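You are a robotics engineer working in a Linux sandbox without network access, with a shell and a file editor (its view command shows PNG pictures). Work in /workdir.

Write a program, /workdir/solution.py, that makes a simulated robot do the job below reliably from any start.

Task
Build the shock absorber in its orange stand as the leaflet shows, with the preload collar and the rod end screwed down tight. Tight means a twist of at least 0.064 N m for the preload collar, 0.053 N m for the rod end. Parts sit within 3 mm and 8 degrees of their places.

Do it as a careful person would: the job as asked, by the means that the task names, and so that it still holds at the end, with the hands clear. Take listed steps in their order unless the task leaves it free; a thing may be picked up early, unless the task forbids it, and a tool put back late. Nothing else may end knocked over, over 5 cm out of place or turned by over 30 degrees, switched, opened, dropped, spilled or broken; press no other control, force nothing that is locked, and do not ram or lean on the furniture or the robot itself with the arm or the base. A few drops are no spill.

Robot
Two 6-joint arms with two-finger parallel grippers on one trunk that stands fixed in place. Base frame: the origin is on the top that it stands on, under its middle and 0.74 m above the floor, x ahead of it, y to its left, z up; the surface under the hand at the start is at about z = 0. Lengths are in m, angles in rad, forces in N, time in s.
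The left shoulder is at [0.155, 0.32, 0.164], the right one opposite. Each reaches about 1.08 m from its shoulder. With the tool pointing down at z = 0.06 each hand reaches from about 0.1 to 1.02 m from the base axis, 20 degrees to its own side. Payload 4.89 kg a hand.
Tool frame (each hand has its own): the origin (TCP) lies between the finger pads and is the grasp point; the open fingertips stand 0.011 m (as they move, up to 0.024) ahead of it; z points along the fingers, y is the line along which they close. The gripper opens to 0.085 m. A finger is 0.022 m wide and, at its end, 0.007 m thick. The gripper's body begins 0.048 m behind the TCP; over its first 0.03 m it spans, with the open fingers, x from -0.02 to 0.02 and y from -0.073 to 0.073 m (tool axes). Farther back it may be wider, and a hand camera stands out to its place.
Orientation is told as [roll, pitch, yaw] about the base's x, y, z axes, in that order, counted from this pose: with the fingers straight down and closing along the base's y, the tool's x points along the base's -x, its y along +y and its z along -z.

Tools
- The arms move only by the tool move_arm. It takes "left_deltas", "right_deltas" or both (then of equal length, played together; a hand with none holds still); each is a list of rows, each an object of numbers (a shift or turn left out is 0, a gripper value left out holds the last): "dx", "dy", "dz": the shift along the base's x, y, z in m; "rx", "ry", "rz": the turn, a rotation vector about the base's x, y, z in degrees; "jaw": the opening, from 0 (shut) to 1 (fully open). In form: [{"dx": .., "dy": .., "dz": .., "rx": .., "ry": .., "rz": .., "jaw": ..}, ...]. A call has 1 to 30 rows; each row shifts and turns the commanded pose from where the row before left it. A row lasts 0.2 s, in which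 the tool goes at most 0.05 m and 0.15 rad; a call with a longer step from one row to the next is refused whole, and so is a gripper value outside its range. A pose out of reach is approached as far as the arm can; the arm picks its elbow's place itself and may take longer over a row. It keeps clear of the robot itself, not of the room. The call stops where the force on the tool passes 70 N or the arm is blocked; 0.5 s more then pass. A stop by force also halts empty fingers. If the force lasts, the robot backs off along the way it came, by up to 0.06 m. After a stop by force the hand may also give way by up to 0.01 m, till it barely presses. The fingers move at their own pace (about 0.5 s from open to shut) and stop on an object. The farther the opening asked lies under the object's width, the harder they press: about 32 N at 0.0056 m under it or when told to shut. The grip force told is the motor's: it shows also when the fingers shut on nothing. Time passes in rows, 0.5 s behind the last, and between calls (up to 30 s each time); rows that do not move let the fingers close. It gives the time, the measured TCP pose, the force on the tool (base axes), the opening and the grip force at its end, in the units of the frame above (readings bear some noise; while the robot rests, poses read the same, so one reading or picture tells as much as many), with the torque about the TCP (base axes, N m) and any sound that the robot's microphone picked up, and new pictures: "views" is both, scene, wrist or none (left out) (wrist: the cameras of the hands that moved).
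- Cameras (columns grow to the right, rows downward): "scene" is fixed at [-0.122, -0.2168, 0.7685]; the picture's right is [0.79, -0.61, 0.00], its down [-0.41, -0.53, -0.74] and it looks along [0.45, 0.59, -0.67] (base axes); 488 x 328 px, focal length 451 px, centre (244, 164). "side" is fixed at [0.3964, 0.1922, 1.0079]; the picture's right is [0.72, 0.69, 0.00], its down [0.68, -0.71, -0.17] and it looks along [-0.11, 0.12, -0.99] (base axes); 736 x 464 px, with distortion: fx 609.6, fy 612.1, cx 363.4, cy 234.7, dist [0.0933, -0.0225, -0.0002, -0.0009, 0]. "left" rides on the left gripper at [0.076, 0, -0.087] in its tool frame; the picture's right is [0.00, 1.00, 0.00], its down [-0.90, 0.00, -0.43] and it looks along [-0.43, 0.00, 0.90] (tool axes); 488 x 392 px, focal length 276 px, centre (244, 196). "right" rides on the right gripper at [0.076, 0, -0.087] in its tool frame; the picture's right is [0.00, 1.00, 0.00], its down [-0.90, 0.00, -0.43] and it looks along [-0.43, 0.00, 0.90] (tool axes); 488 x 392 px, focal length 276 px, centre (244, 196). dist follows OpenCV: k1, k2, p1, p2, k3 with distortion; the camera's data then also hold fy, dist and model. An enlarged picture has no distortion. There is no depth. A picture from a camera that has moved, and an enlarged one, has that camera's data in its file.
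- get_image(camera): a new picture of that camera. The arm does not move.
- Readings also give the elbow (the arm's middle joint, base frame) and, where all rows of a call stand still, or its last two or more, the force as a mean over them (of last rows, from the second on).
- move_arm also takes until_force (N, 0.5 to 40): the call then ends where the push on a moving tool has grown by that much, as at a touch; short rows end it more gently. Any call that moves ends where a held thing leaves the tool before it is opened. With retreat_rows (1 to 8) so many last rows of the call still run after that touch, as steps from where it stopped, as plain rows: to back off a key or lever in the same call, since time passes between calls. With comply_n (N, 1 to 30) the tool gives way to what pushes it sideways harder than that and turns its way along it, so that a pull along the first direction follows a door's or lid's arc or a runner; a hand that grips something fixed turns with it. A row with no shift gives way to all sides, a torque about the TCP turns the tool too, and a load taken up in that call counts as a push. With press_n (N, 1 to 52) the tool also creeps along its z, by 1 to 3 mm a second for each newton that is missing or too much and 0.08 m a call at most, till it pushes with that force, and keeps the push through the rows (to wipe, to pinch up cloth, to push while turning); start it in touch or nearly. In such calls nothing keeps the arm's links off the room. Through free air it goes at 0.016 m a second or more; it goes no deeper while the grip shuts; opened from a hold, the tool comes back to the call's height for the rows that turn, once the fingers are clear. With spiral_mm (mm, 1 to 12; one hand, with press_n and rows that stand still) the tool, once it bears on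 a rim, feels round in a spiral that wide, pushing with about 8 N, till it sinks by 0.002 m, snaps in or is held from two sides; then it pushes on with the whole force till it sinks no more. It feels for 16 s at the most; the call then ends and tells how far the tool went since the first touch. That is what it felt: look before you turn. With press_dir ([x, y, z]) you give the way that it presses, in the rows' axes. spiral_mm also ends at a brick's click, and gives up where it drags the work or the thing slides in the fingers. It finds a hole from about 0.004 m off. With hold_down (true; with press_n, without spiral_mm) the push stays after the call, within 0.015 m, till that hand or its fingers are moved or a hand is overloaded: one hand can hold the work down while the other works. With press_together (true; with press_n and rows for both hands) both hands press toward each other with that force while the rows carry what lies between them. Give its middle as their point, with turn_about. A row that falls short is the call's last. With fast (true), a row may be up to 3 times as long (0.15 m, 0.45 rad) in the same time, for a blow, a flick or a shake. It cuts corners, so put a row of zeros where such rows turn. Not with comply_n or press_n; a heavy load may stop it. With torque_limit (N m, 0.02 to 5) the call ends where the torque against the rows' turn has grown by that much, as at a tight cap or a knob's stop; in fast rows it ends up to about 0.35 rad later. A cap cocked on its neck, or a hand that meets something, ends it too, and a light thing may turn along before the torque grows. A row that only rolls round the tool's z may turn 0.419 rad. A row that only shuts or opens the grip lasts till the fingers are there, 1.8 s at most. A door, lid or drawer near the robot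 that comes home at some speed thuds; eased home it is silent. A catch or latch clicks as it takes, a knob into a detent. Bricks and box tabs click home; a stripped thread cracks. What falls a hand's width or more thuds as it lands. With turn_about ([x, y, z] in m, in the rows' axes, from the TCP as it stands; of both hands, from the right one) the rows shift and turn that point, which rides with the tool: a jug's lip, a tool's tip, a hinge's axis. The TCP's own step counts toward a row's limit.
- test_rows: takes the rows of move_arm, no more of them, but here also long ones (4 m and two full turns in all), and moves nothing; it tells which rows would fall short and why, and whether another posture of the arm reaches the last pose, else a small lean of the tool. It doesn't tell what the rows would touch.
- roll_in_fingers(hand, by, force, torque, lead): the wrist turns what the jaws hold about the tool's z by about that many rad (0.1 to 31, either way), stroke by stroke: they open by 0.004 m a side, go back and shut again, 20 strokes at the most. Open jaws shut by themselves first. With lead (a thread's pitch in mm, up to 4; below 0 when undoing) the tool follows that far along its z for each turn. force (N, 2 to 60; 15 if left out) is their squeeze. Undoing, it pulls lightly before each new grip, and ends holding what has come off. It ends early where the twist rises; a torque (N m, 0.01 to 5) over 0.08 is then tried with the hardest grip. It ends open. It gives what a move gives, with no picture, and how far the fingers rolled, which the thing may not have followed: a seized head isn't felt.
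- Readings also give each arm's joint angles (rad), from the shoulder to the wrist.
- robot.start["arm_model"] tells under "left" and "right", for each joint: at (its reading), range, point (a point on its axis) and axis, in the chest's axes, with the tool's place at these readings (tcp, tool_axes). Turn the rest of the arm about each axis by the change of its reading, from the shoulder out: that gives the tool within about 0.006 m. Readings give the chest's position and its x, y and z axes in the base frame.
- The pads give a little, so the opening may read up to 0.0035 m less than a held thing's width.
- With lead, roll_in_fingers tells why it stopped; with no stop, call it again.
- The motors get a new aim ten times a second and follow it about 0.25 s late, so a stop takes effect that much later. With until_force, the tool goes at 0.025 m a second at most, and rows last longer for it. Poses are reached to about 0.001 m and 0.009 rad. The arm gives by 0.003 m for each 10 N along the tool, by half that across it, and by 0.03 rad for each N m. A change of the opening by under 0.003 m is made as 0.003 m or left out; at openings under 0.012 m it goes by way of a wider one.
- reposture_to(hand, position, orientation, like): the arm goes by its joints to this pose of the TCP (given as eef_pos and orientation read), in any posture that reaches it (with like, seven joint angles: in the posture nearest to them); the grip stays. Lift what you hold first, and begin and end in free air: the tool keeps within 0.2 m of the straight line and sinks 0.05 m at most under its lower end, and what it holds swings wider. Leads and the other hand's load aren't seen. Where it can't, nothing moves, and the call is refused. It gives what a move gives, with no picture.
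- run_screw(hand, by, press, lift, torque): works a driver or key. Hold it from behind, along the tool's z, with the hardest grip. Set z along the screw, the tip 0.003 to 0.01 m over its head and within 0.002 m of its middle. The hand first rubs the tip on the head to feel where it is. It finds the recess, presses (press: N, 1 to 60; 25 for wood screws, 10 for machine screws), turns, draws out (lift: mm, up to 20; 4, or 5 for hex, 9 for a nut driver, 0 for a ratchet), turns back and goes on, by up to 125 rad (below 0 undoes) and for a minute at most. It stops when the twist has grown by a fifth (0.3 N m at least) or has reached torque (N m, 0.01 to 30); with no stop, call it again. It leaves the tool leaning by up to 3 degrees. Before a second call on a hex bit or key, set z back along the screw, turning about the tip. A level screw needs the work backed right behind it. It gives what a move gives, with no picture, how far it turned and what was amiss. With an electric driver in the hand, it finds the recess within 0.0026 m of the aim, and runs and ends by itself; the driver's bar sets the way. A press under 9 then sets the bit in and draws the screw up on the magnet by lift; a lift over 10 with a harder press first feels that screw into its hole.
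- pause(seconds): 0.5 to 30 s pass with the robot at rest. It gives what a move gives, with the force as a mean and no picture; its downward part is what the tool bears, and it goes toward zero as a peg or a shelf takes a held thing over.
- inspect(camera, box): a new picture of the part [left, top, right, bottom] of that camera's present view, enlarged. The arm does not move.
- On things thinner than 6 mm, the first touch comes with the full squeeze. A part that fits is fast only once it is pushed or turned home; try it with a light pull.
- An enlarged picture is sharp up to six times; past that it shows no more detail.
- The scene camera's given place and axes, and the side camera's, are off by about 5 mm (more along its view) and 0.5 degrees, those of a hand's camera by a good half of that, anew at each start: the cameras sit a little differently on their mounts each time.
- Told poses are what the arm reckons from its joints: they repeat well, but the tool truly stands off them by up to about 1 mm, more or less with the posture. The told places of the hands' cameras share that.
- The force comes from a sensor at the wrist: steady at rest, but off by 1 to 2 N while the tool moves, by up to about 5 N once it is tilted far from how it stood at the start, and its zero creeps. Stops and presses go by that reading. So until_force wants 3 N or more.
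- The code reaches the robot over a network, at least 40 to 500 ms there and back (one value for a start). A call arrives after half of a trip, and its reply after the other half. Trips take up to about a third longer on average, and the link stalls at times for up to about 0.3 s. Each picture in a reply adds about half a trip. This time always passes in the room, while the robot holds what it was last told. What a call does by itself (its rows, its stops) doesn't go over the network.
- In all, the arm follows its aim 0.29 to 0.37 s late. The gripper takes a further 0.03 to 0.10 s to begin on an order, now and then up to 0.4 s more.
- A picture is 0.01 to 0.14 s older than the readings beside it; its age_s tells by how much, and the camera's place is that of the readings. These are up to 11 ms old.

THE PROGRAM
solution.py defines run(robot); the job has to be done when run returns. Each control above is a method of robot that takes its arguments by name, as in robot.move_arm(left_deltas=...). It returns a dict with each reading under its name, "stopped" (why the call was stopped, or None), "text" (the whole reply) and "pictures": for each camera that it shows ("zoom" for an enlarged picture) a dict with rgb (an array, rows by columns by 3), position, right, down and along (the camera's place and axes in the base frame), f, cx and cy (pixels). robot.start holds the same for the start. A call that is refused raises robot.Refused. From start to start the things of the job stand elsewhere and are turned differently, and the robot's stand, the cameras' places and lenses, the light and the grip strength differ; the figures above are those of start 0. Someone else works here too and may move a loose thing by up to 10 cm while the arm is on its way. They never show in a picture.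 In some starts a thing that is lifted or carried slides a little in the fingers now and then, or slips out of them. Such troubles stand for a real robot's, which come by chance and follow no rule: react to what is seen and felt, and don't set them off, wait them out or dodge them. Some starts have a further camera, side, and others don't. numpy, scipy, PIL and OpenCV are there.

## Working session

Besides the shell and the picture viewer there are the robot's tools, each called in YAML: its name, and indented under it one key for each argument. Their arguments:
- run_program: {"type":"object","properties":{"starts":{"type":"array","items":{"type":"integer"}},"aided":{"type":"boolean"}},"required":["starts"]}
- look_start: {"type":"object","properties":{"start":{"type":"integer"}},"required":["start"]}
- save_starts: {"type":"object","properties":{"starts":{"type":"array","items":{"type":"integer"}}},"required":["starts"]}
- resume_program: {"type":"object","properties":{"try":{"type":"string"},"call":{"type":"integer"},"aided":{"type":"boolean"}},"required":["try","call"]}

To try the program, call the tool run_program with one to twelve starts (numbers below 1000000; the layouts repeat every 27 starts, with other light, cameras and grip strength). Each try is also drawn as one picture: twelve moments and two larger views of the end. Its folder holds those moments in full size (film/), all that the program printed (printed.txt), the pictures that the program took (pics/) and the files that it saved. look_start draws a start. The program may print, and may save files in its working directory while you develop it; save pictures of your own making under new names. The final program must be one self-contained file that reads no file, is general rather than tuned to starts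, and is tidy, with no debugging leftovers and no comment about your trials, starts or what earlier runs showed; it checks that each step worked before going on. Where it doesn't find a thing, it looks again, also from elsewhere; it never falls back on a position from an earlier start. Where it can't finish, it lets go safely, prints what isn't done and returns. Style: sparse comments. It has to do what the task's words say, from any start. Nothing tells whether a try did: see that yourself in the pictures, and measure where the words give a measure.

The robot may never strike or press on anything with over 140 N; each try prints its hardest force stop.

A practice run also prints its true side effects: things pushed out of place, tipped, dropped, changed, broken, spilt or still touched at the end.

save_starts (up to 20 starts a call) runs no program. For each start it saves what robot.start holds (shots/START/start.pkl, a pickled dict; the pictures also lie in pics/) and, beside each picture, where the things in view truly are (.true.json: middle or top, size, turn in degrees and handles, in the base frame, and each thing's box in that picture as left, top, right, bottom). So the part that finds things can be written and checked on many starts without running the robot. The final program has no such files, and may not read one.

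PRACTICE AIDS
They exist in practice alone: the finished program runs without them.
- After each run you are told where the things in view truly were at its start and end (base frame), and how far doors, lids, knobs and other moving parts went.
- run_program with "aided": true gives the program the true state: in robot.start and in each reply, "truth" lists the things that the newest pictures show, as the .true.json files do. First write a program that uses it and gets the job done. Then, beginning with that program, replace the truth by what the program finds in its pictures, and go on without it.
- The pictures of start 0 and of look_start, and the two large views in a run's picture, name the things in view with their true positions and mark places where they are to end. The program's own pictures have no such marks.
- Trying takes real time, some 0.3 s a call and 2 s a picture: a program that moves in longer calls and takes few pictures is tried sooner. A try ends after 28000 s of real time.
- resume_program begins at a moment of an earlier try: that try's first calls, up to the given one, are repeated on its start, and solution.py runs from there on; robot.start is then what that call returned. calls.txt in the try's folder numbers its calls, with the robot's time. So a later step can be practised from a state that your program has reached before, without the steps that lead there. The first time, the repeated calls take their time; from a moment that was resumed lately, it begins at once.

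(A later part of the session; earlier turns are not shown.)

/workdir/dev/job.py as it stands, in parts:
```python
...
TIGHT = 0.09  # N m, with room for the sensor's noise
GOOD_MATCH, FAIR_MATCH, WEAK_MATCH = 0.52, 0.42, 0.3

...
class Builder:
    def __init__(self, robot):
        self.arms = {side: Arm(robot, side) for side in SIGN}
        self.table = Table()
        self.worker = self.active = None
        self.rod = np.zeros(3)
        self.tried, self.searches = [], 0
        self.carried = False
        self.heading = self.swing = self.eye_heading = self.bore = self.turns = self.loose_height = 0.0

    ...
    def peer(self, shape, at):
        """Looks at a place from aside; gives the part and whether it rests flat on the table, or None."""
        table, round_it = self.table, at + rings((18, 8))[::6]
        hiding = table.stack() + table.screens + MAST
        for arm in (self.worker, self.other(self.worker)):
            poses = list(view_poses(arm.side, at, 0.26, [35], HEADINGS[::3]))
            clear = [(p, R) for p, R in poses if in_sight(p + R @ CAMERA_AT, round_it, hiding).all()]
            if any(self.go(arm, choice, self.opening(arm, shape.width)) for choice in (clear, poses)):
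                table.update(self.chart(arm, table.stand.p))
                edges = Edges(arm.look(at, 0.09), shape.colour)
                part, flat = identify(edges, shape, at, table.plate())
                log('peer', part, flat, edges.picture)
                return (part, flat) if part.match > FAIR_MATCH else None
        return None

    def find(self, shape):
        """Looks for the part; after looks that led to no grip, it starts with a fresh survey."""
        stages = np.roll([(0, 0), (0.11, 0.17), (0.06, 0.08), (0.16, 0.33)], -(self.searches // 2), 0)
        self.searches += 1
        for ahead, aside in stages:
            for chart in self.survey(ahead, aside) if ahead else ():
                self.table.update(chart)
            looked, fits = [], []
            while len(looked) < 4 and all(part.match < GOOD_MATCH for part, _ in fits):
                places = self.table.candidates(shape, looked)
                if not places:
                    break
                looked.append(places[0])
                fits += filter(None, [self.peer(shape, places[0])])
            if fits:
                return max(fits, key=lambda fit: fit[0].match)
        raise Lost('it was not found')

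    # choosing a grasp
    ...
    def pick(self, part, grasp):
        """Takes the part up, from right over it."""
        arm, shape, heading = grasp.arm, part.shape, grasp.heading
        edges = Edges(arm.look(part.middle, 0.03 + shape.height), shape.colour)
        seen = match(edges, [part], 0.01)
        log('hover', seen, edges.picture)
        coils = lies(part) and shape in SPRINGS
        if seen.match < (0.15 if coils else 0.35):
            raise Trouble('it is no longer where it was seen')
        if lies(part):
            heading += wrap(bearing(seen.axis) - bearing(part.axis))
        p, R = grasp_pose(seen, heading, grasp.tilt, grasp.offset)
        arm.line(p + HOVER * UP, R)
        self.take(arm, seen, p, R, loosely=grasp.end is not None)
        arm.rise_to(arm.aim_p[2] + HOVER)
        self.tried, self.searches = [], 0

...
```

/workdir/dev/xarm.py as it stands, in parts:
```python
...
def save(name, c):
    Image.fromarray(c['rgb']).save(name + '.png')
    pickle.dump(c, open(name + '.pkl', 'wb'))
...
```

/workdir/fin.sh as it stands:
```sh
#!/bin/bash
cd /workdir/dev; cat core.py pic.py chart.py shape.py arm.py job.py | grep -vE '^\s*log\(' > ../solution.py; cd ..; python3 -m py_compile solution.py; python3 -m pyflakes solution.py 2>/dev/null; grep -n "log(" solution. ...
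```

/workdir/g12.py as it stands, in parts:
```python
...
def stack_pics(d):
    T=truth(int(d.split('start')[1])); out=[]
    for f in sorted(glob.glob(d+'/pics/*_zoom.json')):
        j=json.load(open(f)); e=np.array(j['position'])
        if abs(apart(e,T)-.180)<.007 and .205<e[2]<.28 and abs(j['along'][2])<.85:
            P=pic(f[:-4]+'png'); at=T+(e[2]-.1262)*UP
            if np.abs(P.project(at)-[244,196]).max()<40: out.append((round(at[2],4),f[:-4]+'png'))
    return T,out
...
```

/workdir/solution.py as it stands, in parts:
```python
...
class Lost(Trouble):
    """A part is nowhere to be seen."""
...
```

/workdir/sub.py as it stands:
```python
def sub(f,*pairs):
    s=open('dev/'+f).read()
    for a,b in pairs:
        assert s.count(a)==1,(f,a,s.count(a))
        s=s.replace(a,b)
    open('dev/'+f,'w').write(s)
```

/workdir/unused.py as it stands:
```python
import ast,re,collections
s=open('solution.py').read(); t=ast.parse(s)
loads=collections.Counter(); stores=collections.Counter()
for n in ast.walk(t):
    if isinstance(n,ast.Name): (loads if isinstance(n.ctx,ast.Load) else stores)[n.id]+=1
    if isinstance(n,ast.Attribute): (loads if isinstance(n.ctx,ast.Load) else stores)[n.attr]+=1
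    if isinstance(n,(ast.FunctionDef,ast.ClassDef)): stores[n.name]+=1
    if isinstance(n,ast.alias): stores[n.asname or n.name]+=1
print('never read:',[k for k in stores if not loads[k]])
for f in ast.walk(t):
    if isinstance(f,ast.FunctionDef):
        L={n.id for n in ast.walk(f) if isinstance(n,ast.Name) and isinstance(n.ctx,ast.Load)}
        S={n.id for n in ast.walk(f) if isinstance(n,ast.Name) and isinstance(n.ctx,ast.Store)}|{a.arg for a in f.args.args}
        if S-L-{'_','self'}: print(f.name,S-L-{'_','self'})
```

View /workdir/m.png

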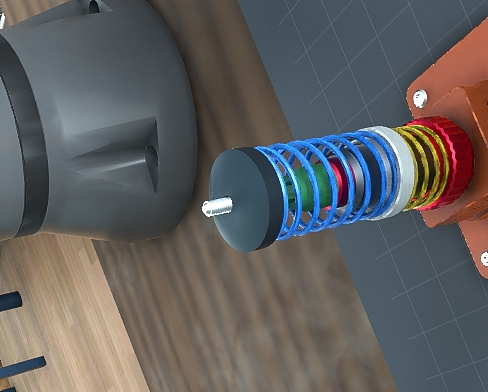

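```bash
cd /workdir && python3 - <<'EOF'
from sub import sub
sub('job.py',("return (part, flat) if part.match > FAIR_MATCH else None","return (part, flat) if part.match > (FAINT_MATCH if shape in self.missed else FAIR_MATCH) else None"),
("""        raise Lost('it was not found')
""","""        self.missed.add(shape)
        raise Lost('it was not found')
"""),
("GOOD_MATCH, FAIR_MATCH, WEAK_MATCH = 0.52, 0.42, 0.3","GOOD_MATCH, FAIR_MATCH, FAINT_MATCH, WEAK_MATCH = 0.52, 0.42, 0.35, 0.3"),
("""        self.tried, self.searches = [], 0
        self.carried = False
""","""        self.tried, self.searches, self.missed = [], 0, set()
        self.carried = False
"""),
("if seen.match < (0.15 if coils else 0.35):","if seen.match < (0.15 if coils else WEAK_MATCH):"))
EOF
./fin.sh; python3 unused.py; mkdir -p old/dev_084 && cp dev/{core,pic,chart,shape,arm,job,hook}.py old/dev_084/ && cp solution.py old/dev_084/solution_final.py && md5sum solution.py; diff old/dev_082/solution_final.py solution.py
```

```text
 1636  9939 80231 solution.py
never read: ['run', '__init__', '_']
0bd4f5a5eb68f7cae97d5abf63505376  solution.py
939c939
< GOOD_MATCH, FAIR_MATCH, WEAK_MATCH = 0.52, 0.42, 0.3
---
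> GOOD_MATCH, FAIR_MATCH, FAINT_MATCH, WEAK_MATCH = 0.52, 0.42, 0.35, 0.3
983c983
<         self.tried, self.searches = [], 0
---
>         self.tried, self.searches, self.missed = [], 0, set()
1155c1155
<                 return (part, flat) if part.match > FAIR_MATCH else None
---
>                 return (part, flat) if part.match > (FAINT_MATCH if shape in self.missed else FAIR_MATCH) else None
1173a1174
>         self.missed.add(shape)
1259c1260
<         if seen.match < (0.15 if coils else 0.35):
---
>         if seen.match < (0.15 if coils else WEAK_MATCH):
```

run_program:
  starts: [273,274,275,276,277,278,279,280,281,282,283,284]

```text
start 273: the program ran to its end; ended at 730 s after 413 calls; force stops 0; side effects: none; picture: runs/084_start273/film.png
truly, at the start (base frame, m): short spring middle [0.374, 0.23, 0.009], turned -121.0 degrees; spring coupler middle [0.452, 0.263, 0.007], turned 108.0 degrees; bump stop middle [0.271, 0.219, 0.007], turned 48.0 degrees; long spring middle [0.186, 0.126, 0.023], turned -132.0 degrees; spring seat middle [0.415, 0.083, 0.006], turned 102.0 degrees; preload collar middle [0.297, 0.474, 0.006], turned -66.0 degrees; rod end middle [0.256, 0.35, 0.005], turned 48.0 degrees; peg stand middle [0.36, 0.08, 0.009], turned -90.0 degrees; shock body middle [0.3, 0.27, 0.075], turned -90.0 degrees; gearbox cover middle [0.375, -0.178, 0.016], turned -87.0 degrees
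truly, at the end (base frame, m): short spring middle [0.3, 0.27, 0.058], turned -138.0 degrees; spring coupler middle [0.3, 0.27, 0.07], turned 109.0 degrees; bump stop middle [0.3, 0.27, 0.099], turned 100.0 degrees; long spring middle [0.3, 0.27, 0.096], turned 160.0 degrees; spring seat middle [0.3, 0.27, 0.121], turned 55.0 degrees; preload collar middle [0.3, 0.27, 0.046], turned -74.0 degrees; rod end middle [0.3, 0.27, 0.141], turned -90.0 degrees
The shock absorber is built.

start 274: the program ran to its end; ended at 839 s after 405 calls; force stops 0; side effects: none; picture: runs/084_start274/film.png
truly, at the start (base frame, m): short spring middle [0.288, -0.125, 0.009], turned 17.0 degrees; spring coupler middle [0.297, 0.099, 0.007], turned 158.0 degrees; bump stop middle [0.32, 0.027, 0.007], turned 12.0 degrees; long spring middle [0.454, -0.064, 0.023], turned 18.0 degrees; spring seat middle [0.494, -0.273, 0.006], turned 164.0 degrees; preload collar middle [0.23, -0.006, 0.006], turned 78.0 degrees; rod end middle [0.214, -0.117, 0.005], turned -66.0 degrees; leaflet middle [0.627, 0.112, 0.133], turned -90.0 degrees; gearbox cover middle [0.375, -0.478, 0.016], turned -87.0 degrees; leaflet middle [0.619, -0.72, 0.133], turned -90.0 degrees; skate bearing middle [0.276, -0.48, 0.017], turned -90.0 degrees; skate bearing middle [0.276, -0.522, 0.017], turned -90.0 degrees; skate bearing middle [0.276, -0.438, 0.017], turned -90.0 degrees; shock body middle [0.3, -0.03, 0.075], turned -90.0 degrees; bearing rack middle [0.255, -0.48, 0.009], turned -90.0 degrees; skate bearing middle [0.234, -0.48, 0.017], turned -90.0 degrees
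truly, at the end (base frame, m): short spring middle [0.3, -0.03, 0.058], turned -44.0 degrees; spring coupler middle [0.3, -0.03, 0.07], turned 136.0 degrees; bump stop middle [0.3, -0.03, 0.099], turned -97.0 degrees; long spring middle [0.3, -0.03, 0.096], turned 72.0 degrees; spring seat middle [0.3, -0.03, 0.121], turned 44.0 degrees; preload collar middle [0.3, -0.03, 0.046], turned 144.0 degrees; rod end middle [0.3, -0.03, 0.141], turned -90.0 degrees
spring seat: the fingers did not close on it
The shock absorber is built.

start 275: the program ran to its end; ended at 907 s after 466 calls; force stops 0; side effects: none; picture: runs/084_start275/film.png
truly, at the start (base frame, m): short spring middle [0.437, 0.194, 0.009], turned -42.0 degrees; spring coupler middle [0.189, 0.322, 0.007], turned 16.0 degrees; bump stop middle [0.21, 0.363, 0.007], turned -67.0 degrees; long spring middle [0.237, 0.447, 0.023], turned -147.0 degrees; spring seat middle [0.274, 0.545, 0.006], turned 47.0 degrees; preload collar middle [0.254, 0.306, 0.006], turned -152.0 degrees; rod end middle [0.149, 0.065, 0.005], turned 171.0 degrees; leaflet middle [0.564, 0.465, 0.133], turned -90.0 degrees; shock body middle [0.25, 0.37, 0.075], turned -90.0 degrees; gearbox cover middle [0.325, -0.078, 0.016], turned -87.0 degrees; peg stand middle [0.31, 0.18, 0.009], turned -90.0 degrees; skate bearing middle [0.226, -0.038, 0.017], turned -90.0 degrees
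truly, at the end (base frame, m): short spring middle [0.249, 0.37, 0.058], turned 147.0 degrees; bump stop middle [0.25, 0.37, 0.099], turned -11.0 degrees; long spring middle [0.25, 0.37, 0.096], turned 179.0 degrees; spring seat middle [0.25, 0.37, 0.121], turned 55.0 degrees; preload collar middle [0.25, 0.37, 0.046], turned -145.0 degrees; rod end middle [0.25, 0.37, 0.141], turned 91.0 degrees
The shock absorber is built.

start 276: the program ran to its end; ended at 846 s after 458 calls; force stops 0; side effects: none; picture: runs/084_start276/film.png
truly, at the start (base frame, m): short spring middle [0.061, 0.169, 0.009], turned 35.0 degrees; spring coupler middle [0.259, 0.463, 0.007], turned 87.0 degrees; bump stop middle [0.161, 0.077, 0.007], turned 71.0 degrees; long spring middle [0.197, 0.552, 0.023], turned 142.0 degrees; spring seat middle [0.17, 0.262, 0.006], turned 119.0 degrees; preload collar middle [0.255, 0.206, 0.006], turned -15.0 degrees; rod end middle [0.185, 0.388, 0.005], turned 34.0 degrees; leaflet middle [0.509, 0.389, 0.133], turned -89.0 degrees; peg stand middle [0.31, 0.13, 0.009], turned -90.0 degrees; gearbox cover middle [0.325, -0.128, 0.016], turned -87.0 degrees; skate bearing middle [0.226, -0.088, 0.017], turned -90.0 degrees; skate bearing middle [0.226, -0.13, 0.017], turned -90.0 degrees; skate bearing middle [0.184, -0.088, 0.017], turned -90.0 degrees; shock body middle [0.25, 0.32, 0.075], turned -90.0 degrees; bearing rack middle [0.205, -0.13, 0.009], turned -90.0 degrees; skate bearing middle [0.184, -0.13, 0.017], turned -90.0 degrees
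truly, at the end (base frame, m): short spring middle [0.25, 0.32, 0.058], turned -41.0 degrees; spring coupler middle [0.25, 0.32, 0.07], turned 90.0 degrees; bump stop middle [0.25, 0.32, 0.099], turned -4.0 degrees; long spring middle [0.25, 0.32, 0.096], turned 134.0 degrees; spring seat middle [0.25, 0.32, 0.121], turned 110.0 degrees; preload collar middle [0.25, 0.32, 0.046], turned -35.0 degrees; rod end middle [0.25, 0.32, 0.141], turned 91.0 degrees
The shock absorber is built.

start 277: the program ran to its end; ended at 849 s after 440 calls; force stops 0; side effects: none; picture: runs/084_start277/film.png
truly, at the start (base frame, m): short spring middle [0.358, 0.087, 0.009], turned -164.0 degrees; spring coupler middle [0.177, 0.311, 0.007], turned -123.0 degrees; bump stop middle [0.215, -0.095, 0.007], turned 143.0 degrees; long spring middle [0.263, 0.315, 0.023], turned -133.0 degrees; spring seat middle [0.315, -0.059, 0.006], turned -30.0 degrees; preload collar middle [0.268, -0.005, 0.006], turned -16.0 degrees; rod end middle [0.387, 0.165, 0.005], turned 155.0 degrees; leaflet middle [0.569, 0.371, 0.133], turned -90.0 degrees; gearbox cover middle [0.375, -0.228, 0.016], turned -87.0 degrees; peg stand middle [0.36, 0.03, 0.009], turned -90.0 degrees; shock body middle [0.3, 0.22, 0.075], turned -90.0 degrees; skate bearing middle [0.276, -0.188, 0.017], turned -90.0 degrees; skate bearing middle [0.276, -0.23, 0.017], turned -90.0 degrees; leaflet middle [0.619, -0.47, 0.133], turned -90.0 degrees; skate bearing middle [0.276, -0.272, 0.017], turned -90.0 degrees; skate bearing middle [0.234, -0.188, 0.017], turned -90.0 degrees
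truly, at the end (base frame, m): short spring middle [0.299, 0.22, 0.058], turned 120.0 degrees; spring coupler middle [0.299, 0.22, 0.07], turned -138.0 degrees; bump stop middle [0.3, 0.22, 0.099], turned 104.0 degrees; long spring middle [0.299, 0.22, 0.096], turned 30.0 degrees; spring seat middle [0.3, 0.22, 0.121], turned -88.0 degrees; preload collar middle [0.3, 0.22, 0.046], turned -105.0 degrees; rod end middle [0.3, 0.22, 0.141], turned -88.0 degrees
long spring: it slipped out of the fingers
The shock absorber is built.

start 278: the program ran to its end; ended at 837 s after 443 calls; force stops 0; side effects: none; picture: runs/084_start278/film.png
truly, at the start (base frame, m): short spring middle [0.348, 0.215, 0.009], turned -26.0 degrees; spring coupler middle [0.234, 0.498, 0.007], turned 132.0 degrees; bump stop middle [0.347, 0.435, 0.007], turned 113.0 degrees; long spring middle [0.158, 0.342, 0.023], turned 94.0 degrees; spring seat middle [0.303, 0.392, 0.006], turned -163.0 degrees; preload collar middle [0.129, 0.177, 0.006], turned 64.0 degrees; rod end middle [0.411, 0.236, 0.005], turned 179.0 degrees; leaflet middle [0.56, 0.359, 0.133], turned -86.0 degrees; shock body middle [0.25, 0.32, 0.075], turned -90.0 degrees; peg stand middle [0.31, 0.13, 0.009], turned -90.0 degrees; gearbox cover middle [0.325, -0.128, 0.016], turned -87.0 degrees; skate bearing middle [0.226, -0.088, 0.017], turned -90.0 degrees
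truly, at the end (base frame, m): short spring middle [0.249, 0.32, 0.058], turned -76.0 degrees; spring coupler middle [0.25, 0.32, 0.07], turned 142.0 degrees; bump stop middle [0.25, 0.32, 0.099], turned 132.0 degrees; long spring middle [0.249, 0.32, 0.096], turned 83.0 degrees; spring seat middle [0.25, 0.32, 0.121], turned -167.0 degrees; preload collar middle [0.25, 0.32, 0.046], turned -8.0 degrees; rod end middle [0.25, 0.32, 0.141], turned 91.0 degrees
The shock absorber is built.

start 279: the program ran to its end; ended at 1003 s after 520 calls; force stops 0; side effects: none; picture: runs/084_start279/film.png
truly, at the start (base frame, m): short spring middle [0.279, -0.045, 0.009], turned 43.0 degrees; spring coupler middle [0.241, 0.072, 0.007], turned 107.0 degrees; bump stop middle [0.27, 0.409, 0.007], turned 66.0 degrees; long spring middle [0.24, 0.327, 0.023], turned -89.0 degrees; spring seat middle [0.419, -0.001, 0.006], turned -136.0 degrees; preload collar middle [0.245, 0.142, 0.006], turned 125.0 degrees; rod end middle [0.146, 0.211, 0.005], turned -39.0 degrees; peg stand middle [0.31, 0.03, 0.009], turned -90.0 degrees; shock body middle [0.25, 0.22, 0.075], turned -90.0 degrees
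truly, at the end (base frame, m): short spring middle [0.25, 0.22, 0.058], turned -41.0 degrees; spring coupler middle [0.249, 0.22, 0.07], turned 61.0 degrees; bump stop middle [0.25, 0.22, 0.099], turned 131.0 degrees; long spring middle [0.249, 0.22, 0.096], turned 173.0 degrees; spring seat middle [0.25, 0.22, 0.121], turned 28.0 degrees; preload collar middle [0.25, 0.22, 0.046], turned 87.0 degrees; rod end middle [0.25, 0.22, 0.141], turned 91.0 degrees
long spring: it slipped out of the fingers
The shock absorber is built.

start 280: the program ran to its end; ended at 911 s after 480 calls; force stops 0; side effects: none; picture: runs/084_start280/film.png
truly, at the start (base frame, m): short spring middle [0.149, 0.066, 0.009], turned -27.0 degrees; spring coupler middle [0.413, 0.206, 0.007], turned 133.0 degrees; bump stop middle [0.385, 0.102, 0.007], turned -18.0 degrees; long spring middle [0.32, 0.253, 0.023], turned 123.0 degrees; spring seat middle [0.17, 0.148, 0.006], turned -174.0 degrees; preload collar middle [0.246, 0.198, 0.006], turned -141.0 degrees; rod end middle [0.177, 0.265, 0.005], turned 15.0 degrees; shock body middle [0.3, 0.17, 0.075], turned -90.0 degrees; peg stand middle [0.36, -0.02, 0.009], turned -90.0 degrees; leaflet middle [0.613, 0.253, 0.133], turned -85.0 degrees; skate bearing middle [0.276, -0.238, 0.017], turned -90.0 degrees; gearbox cover middle [0.375, -0.278, 0.016], turned -87.0 degrees
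truly, at the end (base frame, m): short spring middle [0.3, 0.17, 0.058], turned 170.0 degrees; spring coupler middle [0.3, 0.17, 0.07], turned 78.0 degrees; bump stop middle [0.3, 0.17, 0.099], turned -8.0 degrees; long spring middle [0.299, 0.17, 0.096], turned 167.0 degrees; spring seat middle [0.3, 0.17, 0.121], turned -178.0 degrees; preload collar middle [0.3, 0.17, 0.046], turned 107.0 degrees; rod end middle [0.3, 0.17, 0.141], turned -89.0 degrees
short spring: it slipped out of the fingers
The shock absorber is built.

start 281: the program ran to its end; ended at 1123 s after 574 calls; force stops 0; side effects: none; picture: runs/084_start281/film.png
truly, at the start (base frame, m): short spring middle [0.227, 0.273, 0.009], turned -97.0 degrees; spring coupler middle [0.26, 0.135, 0.007], turned -51.0 degrees; bump stop middle [0.174, 0.345, 0.007], turned -81.0 degrees; long spring middle [0.415, 0.341, 0.023], turned 126.0 degrees; spring seat middle [0.262, 0.35, 0.006], turned -73.0 degrees; preload collar middle [0.441, 0.239, 0.006], turned -164.0 degrees; rod end middle [0.151, 0.196, 0.005], turned 10.0 degrees; peg stand middle [0.36, 0.08, 0.009], turned -90.0 degrees; gearbox cover middle [0.375, -0.178, 0.016], turned -87.0 degrees; leaflet middle [0.615, 0.379, 0.133], turned -93.0 degrees; skate bearing middle [0.276, -0.138, 0.017], turned -90.0 degrees
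truly, at the end (base frame, m): short spring middle [0.3, 0.27, 0.058], turned -57.0 degrees; spring coupler middle [0.3, 0.27, 0.07], turned -116.0 degrees; bump stop middle [0.3, 0.27, 0.099], turned -66.0 degrees; long spring middle [0.3, 0.271, 0.096], turned 130.0 degrees; spring seat middle [0.3, 0.271, 0.121], turned -129.0 degrees; preload collar middle [0.3, 0.27, 0.046], turned -151.0 degrees; rod end middle [0.3, 0.27, 0.141], turned -90.0 degrees
short spring: the fingers did not close on it
rod end: it would not go over the rod
The shock absorber is built.

start 282: the program ran to its end; ended at 704 s after 407 calls; force stops 0; side effects: none; picture: runs/084_start282/film.png
truly, at the start (base frame, m): short spring middle [0.227, 0.208, 0.009], turned -21.0 degrees; spring coupler middle [0.379, 0.352, 0.007], turned -154.0 degrees; bump stop middle [0.226, 0.461, 0.007], turned 163.0 degrees; long spring middle [0.382, 0.401, 0.023], turned 82.0 degrees; spring seat middle [0.411, 0.234, 0.006], turned 78.0 degrees; preload collar middle [0.363, 0.175, 0.006], turned 114.0 degrees; rod end middle [0.349, -0.023, 0.005], turned 81.0 degrees; leaflet middle [0.593, 0.409, 0.133], turned -91.0 degrees; peg stand middle [0.36, 0.08, 0.009], turned -90.0 degrees; gearbox cover middle [0.375, -0.178, 0.016], turned -87.0 degrees; skate bearing middle [0.276, -0.138, 0.017], turned -90.0 degrees; shock body middle [0.3, 0.27, 0.075], turned -90.0 degrees; skate bearing middle [0.234, -0.138, 0.017], turned -90.0 degrees; skate bearing middle [0.276, -0.18, 0.017], turned -90.0 degrees; skate bearing middle [0.234, -0.18, 0.017], turned -90.0 degrees; bearing rack middle [0.255, -0.18, 0.009], turned -90.0 degrees
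truly, at the end (base frame, m): short spring middle [0.3, 0.27, 0.058], turned -26.0 degrees; spring coupler middle [0.3, 0.27, 0.07], turned -139.0 degrees; bump stop middle [0.3, 0.27, 0.099], turned 145.0 degrees; long spring middle [0.301, 0.27, 0.096], turned 104.0 degrees; spring seat middle [0.3, 0.27, 0.121], turned 82.0 degrees; preload collar middle [0.3, 0.27, 0.046], turned 97.0 degrees; rod end middle [0.3, 0.27, 0.141], turned -90.0 degrees
The shock absorber is built.

start 283: the program ran to its end; ended at 821 s after 411 calls; force stops 0; side effects: none; picture: runs/084_start283/film.png
truly, at the start (base frame, m): short spring middle [0.088, -0.049, 0.009], turned -168.0 degrees; spring coupler middle [0.246, 0.141, 0.007], turned -67.0 degrees; bump stop middle [0.348, -0.028, 0.007], turned -76.0 degrees; long spring middle [0.137, 0.079, 0.023], turned -168.0 degrees; spring seat middle [0.165, 0.218, 0.006], turned -135.0 degrees; preload collar middle [0.37, 0.253, 0.006], turned 168.0 degrees; rod end middle [0.239, 0.262, 0.01], turned 20.0 degrees; leaflet middle [0.526, 0.393, 0.133], turned -88.0 degrees; peg stand middle [0.31, 0.03, 0.009], turned -90.0 degrees; shock body middle [0.25, 0.22, 0.075], turned -90.0 degrees; gearbox cover middle [0.325, -0.228, 0.016], turned -87.0 degrees; skate bearing middle [0.226, -0.188, 0.017], turned -90.0 degrees; skate bearing middle [0.184, -0.188, 0.017], turned -90.0 degrees
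truly, at the end (base frame, m): short spring middle [0.25, 0.22, 0.058], turned -163.0 degrees; spring coupler middle [0.25, 0.221, 0.07], turned -52.0 degrees; bump stop middle [0.25, 0.22, 0.099], turned -144.0 degrees; long spring middle [0.25, 0.22, 0.096], turned 128.0 degrees; spring seat middle [0.25, 0.22, 0.121], turned 70.0 degrees; preload collar middle [0.25, 0.22, 0.046], turned 31.0 degrees; rod end middle [0.25, 0.22, 0.141], turned 90.0 degrees
short spring: the fingers did not close on it
The shock absorber is built.

start 284: the program ran to its end; ended at 828 s after 436 calls; force stops 0; side effects: none; picture: runs/084_start284/film.png
truly, at the start (base frame, m): short spring middle [0.402, -0.402, 0.009], turned 79.0 degrees; spring coupler middle [0.356, -0.1, 0.007], turned 110.0 degrees; bump stop middle [0.263, -0.165, 0.007], turned -80.0 degrees; long spring middle [0.101, -0.186, 0.023], turned -158.0 degrees; spring seat middle [0.343, 0.091, 0.006], turned 137.0 degrees; preload collar middle [0.158, -0.031, 0.006], turned -155.0 degrees; rod end middle [0.241, -0.132, 0.005], turned 86.0 degrees; leaflet middle [0.569, -0.139, 0.133], turned -106.0 degrees; gearbox cover middle [0.375, -0.578, 0.016], turned -87.0 degrees; skate bearing middle [0.276, -0.538, 0.017], turned -90.0 degrees; skate bearing middle [0.276, -0.58, 0.017], turned -90.0 degrees; skate bearing middle [0.234, -0.538, 0.017], turned -90.0 degrees; peg stand middle [0.36, -0.32, 0.009], turned -90.0 degrees; skate bearing middle [0.276, -0.622, 0.017], turned -90.0 degrees; skate bearing middle [0.234, -0.58, 0.017], turned -90.0 degrees; bearing rack middle [0.255, -0.58, 0.009], turned -90.0 degrees
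truly, at the end (base frame, m): short spring middle [0.3, -0.13, 0.058], turned -123.0 degrees; spring coupler middle [0.3, -0.13, 0.07], turned 98.0 degrees; bump stop middle [0.3, -0.13, 0.099], turned -37.0 degrees; long spring middle [0.3, -0.13, 0.096], turned -160.0 degrees; spring seat middle [0.3, -0.13, 0.121], turned 144.0 degrees; preload collar middle [0.3, -0.13, 0.046], turned -137.0 degrees; rod end middle [0.3, -0.13, 0.141], turned -90.0 degrees
The shock absorber is built.
```

```bash
cd /workdir && md5sum solution.py old/dev_084/solution_final.py && wc -l solution.py && cat g12.py | head -60 && ls runs | tail -14
```

```text
0bd4f5a5eb68f7cae97d5abf63505376  solution.py
0bd4f5a5eb68f7cae97d5abf63505376  old/dev_084/solution_final.py
1636 solution.py
from g5 import *
from multiprocessing import Pool
import itertools
def fit(P,shape,rod_):
    E=Edges(P,shape.colour,[post(rod_,.009,.081),post(rod_,.006,.09)])
    fr=np.array([np.r_[unit(np.cross(P.axes[:,2],UP)),0,0,0],FREE[2],FREE[5]])
    lowest=shape.seat-(0.005 if shape in (COLLAR,ROD_END) else .001)
    yaws=rad(np.arange(0,180,15)) if shape is ROD_END else [0]
    return E,match(E,[Pose(shape,np.r_[rod_[:2],z],turn(y*UP)) for z in np.arange(lowest-.002,.137,.002) for y in yaws],.004,fr,8)
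def stack_pics(d):
    T=truth(int(d.split('start')[1])); out=[]
    for f in sorted(glob.glob(d+'/pics/*_zoom.json')):
        j=json.load(open(f)); e=np.array(j['position'])
        if abs(apart(e,T)-.180)<.007 and .205<e[2]<.28 and abs(j['along'][2])<.85:
            P=pic(f[:-4]+'png'); at=T+(e[2]-.1262)*UP
            if np.abs(P.project(at)-[244,196]).max()<40: out.append((round(at[2],4),f[:-4]+'png'))
    return T,out
def one(d):
    T,L=stack_pics(d); r=[]
    zs=np.array([z for z,f in L])
    seat=[f for z,f in L if abs(z-.1215)<.004]; rod_=[f for z,f in L if abs(z-.1455)<.004]
    ls=[f for z,f in L if .094<z<.108]; low=[f for z,f in L if z<.093]
    for tag,fs,shape in (('seat+',seat[-1:],SEAT),('seat-',ls[-1:],SEAT),('rod+',rod_[-2:],ROD_END),('rod-',seat[-1:],ROD_END),('cpl+',low[-1:],COUPLER),('cpl-',low[-2:-1],COUPLER)):
        for f in fs:
            E,s=fit(pic(f),shape,T); r.append((tag,f,s.match,s.p,s.R))
    return r
if __name__=='__main__':
    ds=[d for d in sorted(glob.glob('runs/0*_start*')) if d[5:8] in ('049','055','056','063','066','069','074','078','079','080','081')]
    R=sum(Pool(4).map(one,ds),[]); pickle.dump(R,open('stack.pkl','wb'))
    for tag in ('seat+','seat-','rod+','rod-','cpl+','cpl-'):
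        a=np.sort([r[2] for r in R if r[0]==tag]); print(tag,len(a),a[:6].round(2),np.median(a).round(2),a[-6:].round(2))
083_start271
083_start272
084_start273
084_start274
084_start275
084_start276
084_start277
084_start278
084_start279
084_start280
084_start281
084_start282
084_start283
084_start284
```

```bash
cd /workdir && python3 -c "
from g12 import *
T,L=stack_pics('runs/084_start275')
print(T); 
for l in L: print(l)
from PIL import Image
fs=[f for z,f in L]
ims=[Image.open(f).convert('RGB') for f in fs]
W=sum(i.width for i in ims[:4]); H=ims[0].height
n=len(ims); rows=(n+3)//4
M=Image.new('RGB',(ims[0].width*4,H*rows))
for k,i in enumerate(ims): M.paste(i,((k%4)*ims[0].width,(k//4)*H))
M.save('/tmp/m275.png'); print(M.size)
"; cat runs/084_start275/printed.txt
```

```text
[0.25 0.37 0.  ]
(np.float64(0.0859), 'runs/084_start275/pics/083_zoom.png')
(np.float64(0.0868), 'runs/084_start275/pics/194_zoom.png')
(np.float64(0.0885), 'runs/084_start275/pics/228_zoom.png')
(np.float64(0.0868), 'runs/084_start275/pics/259_zoom.png')
(np.float64(0.0995), 'runs/084_start275/pics/316_zoom.png')
(np.float64(0.1027), 'runs/084_start275/pics/369_zoom.png')
(np.float64(0.1209), 'runs/084_start275/pics/400_zoom.png')
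(np.float64(0.1453), 'runs/084_start275/pics/449_zoom.png')
(np.float64(0.1461), 'runs/084_start275/pics/514_zoom.png')
(1952, 1176)
The shock absorber is built.
```

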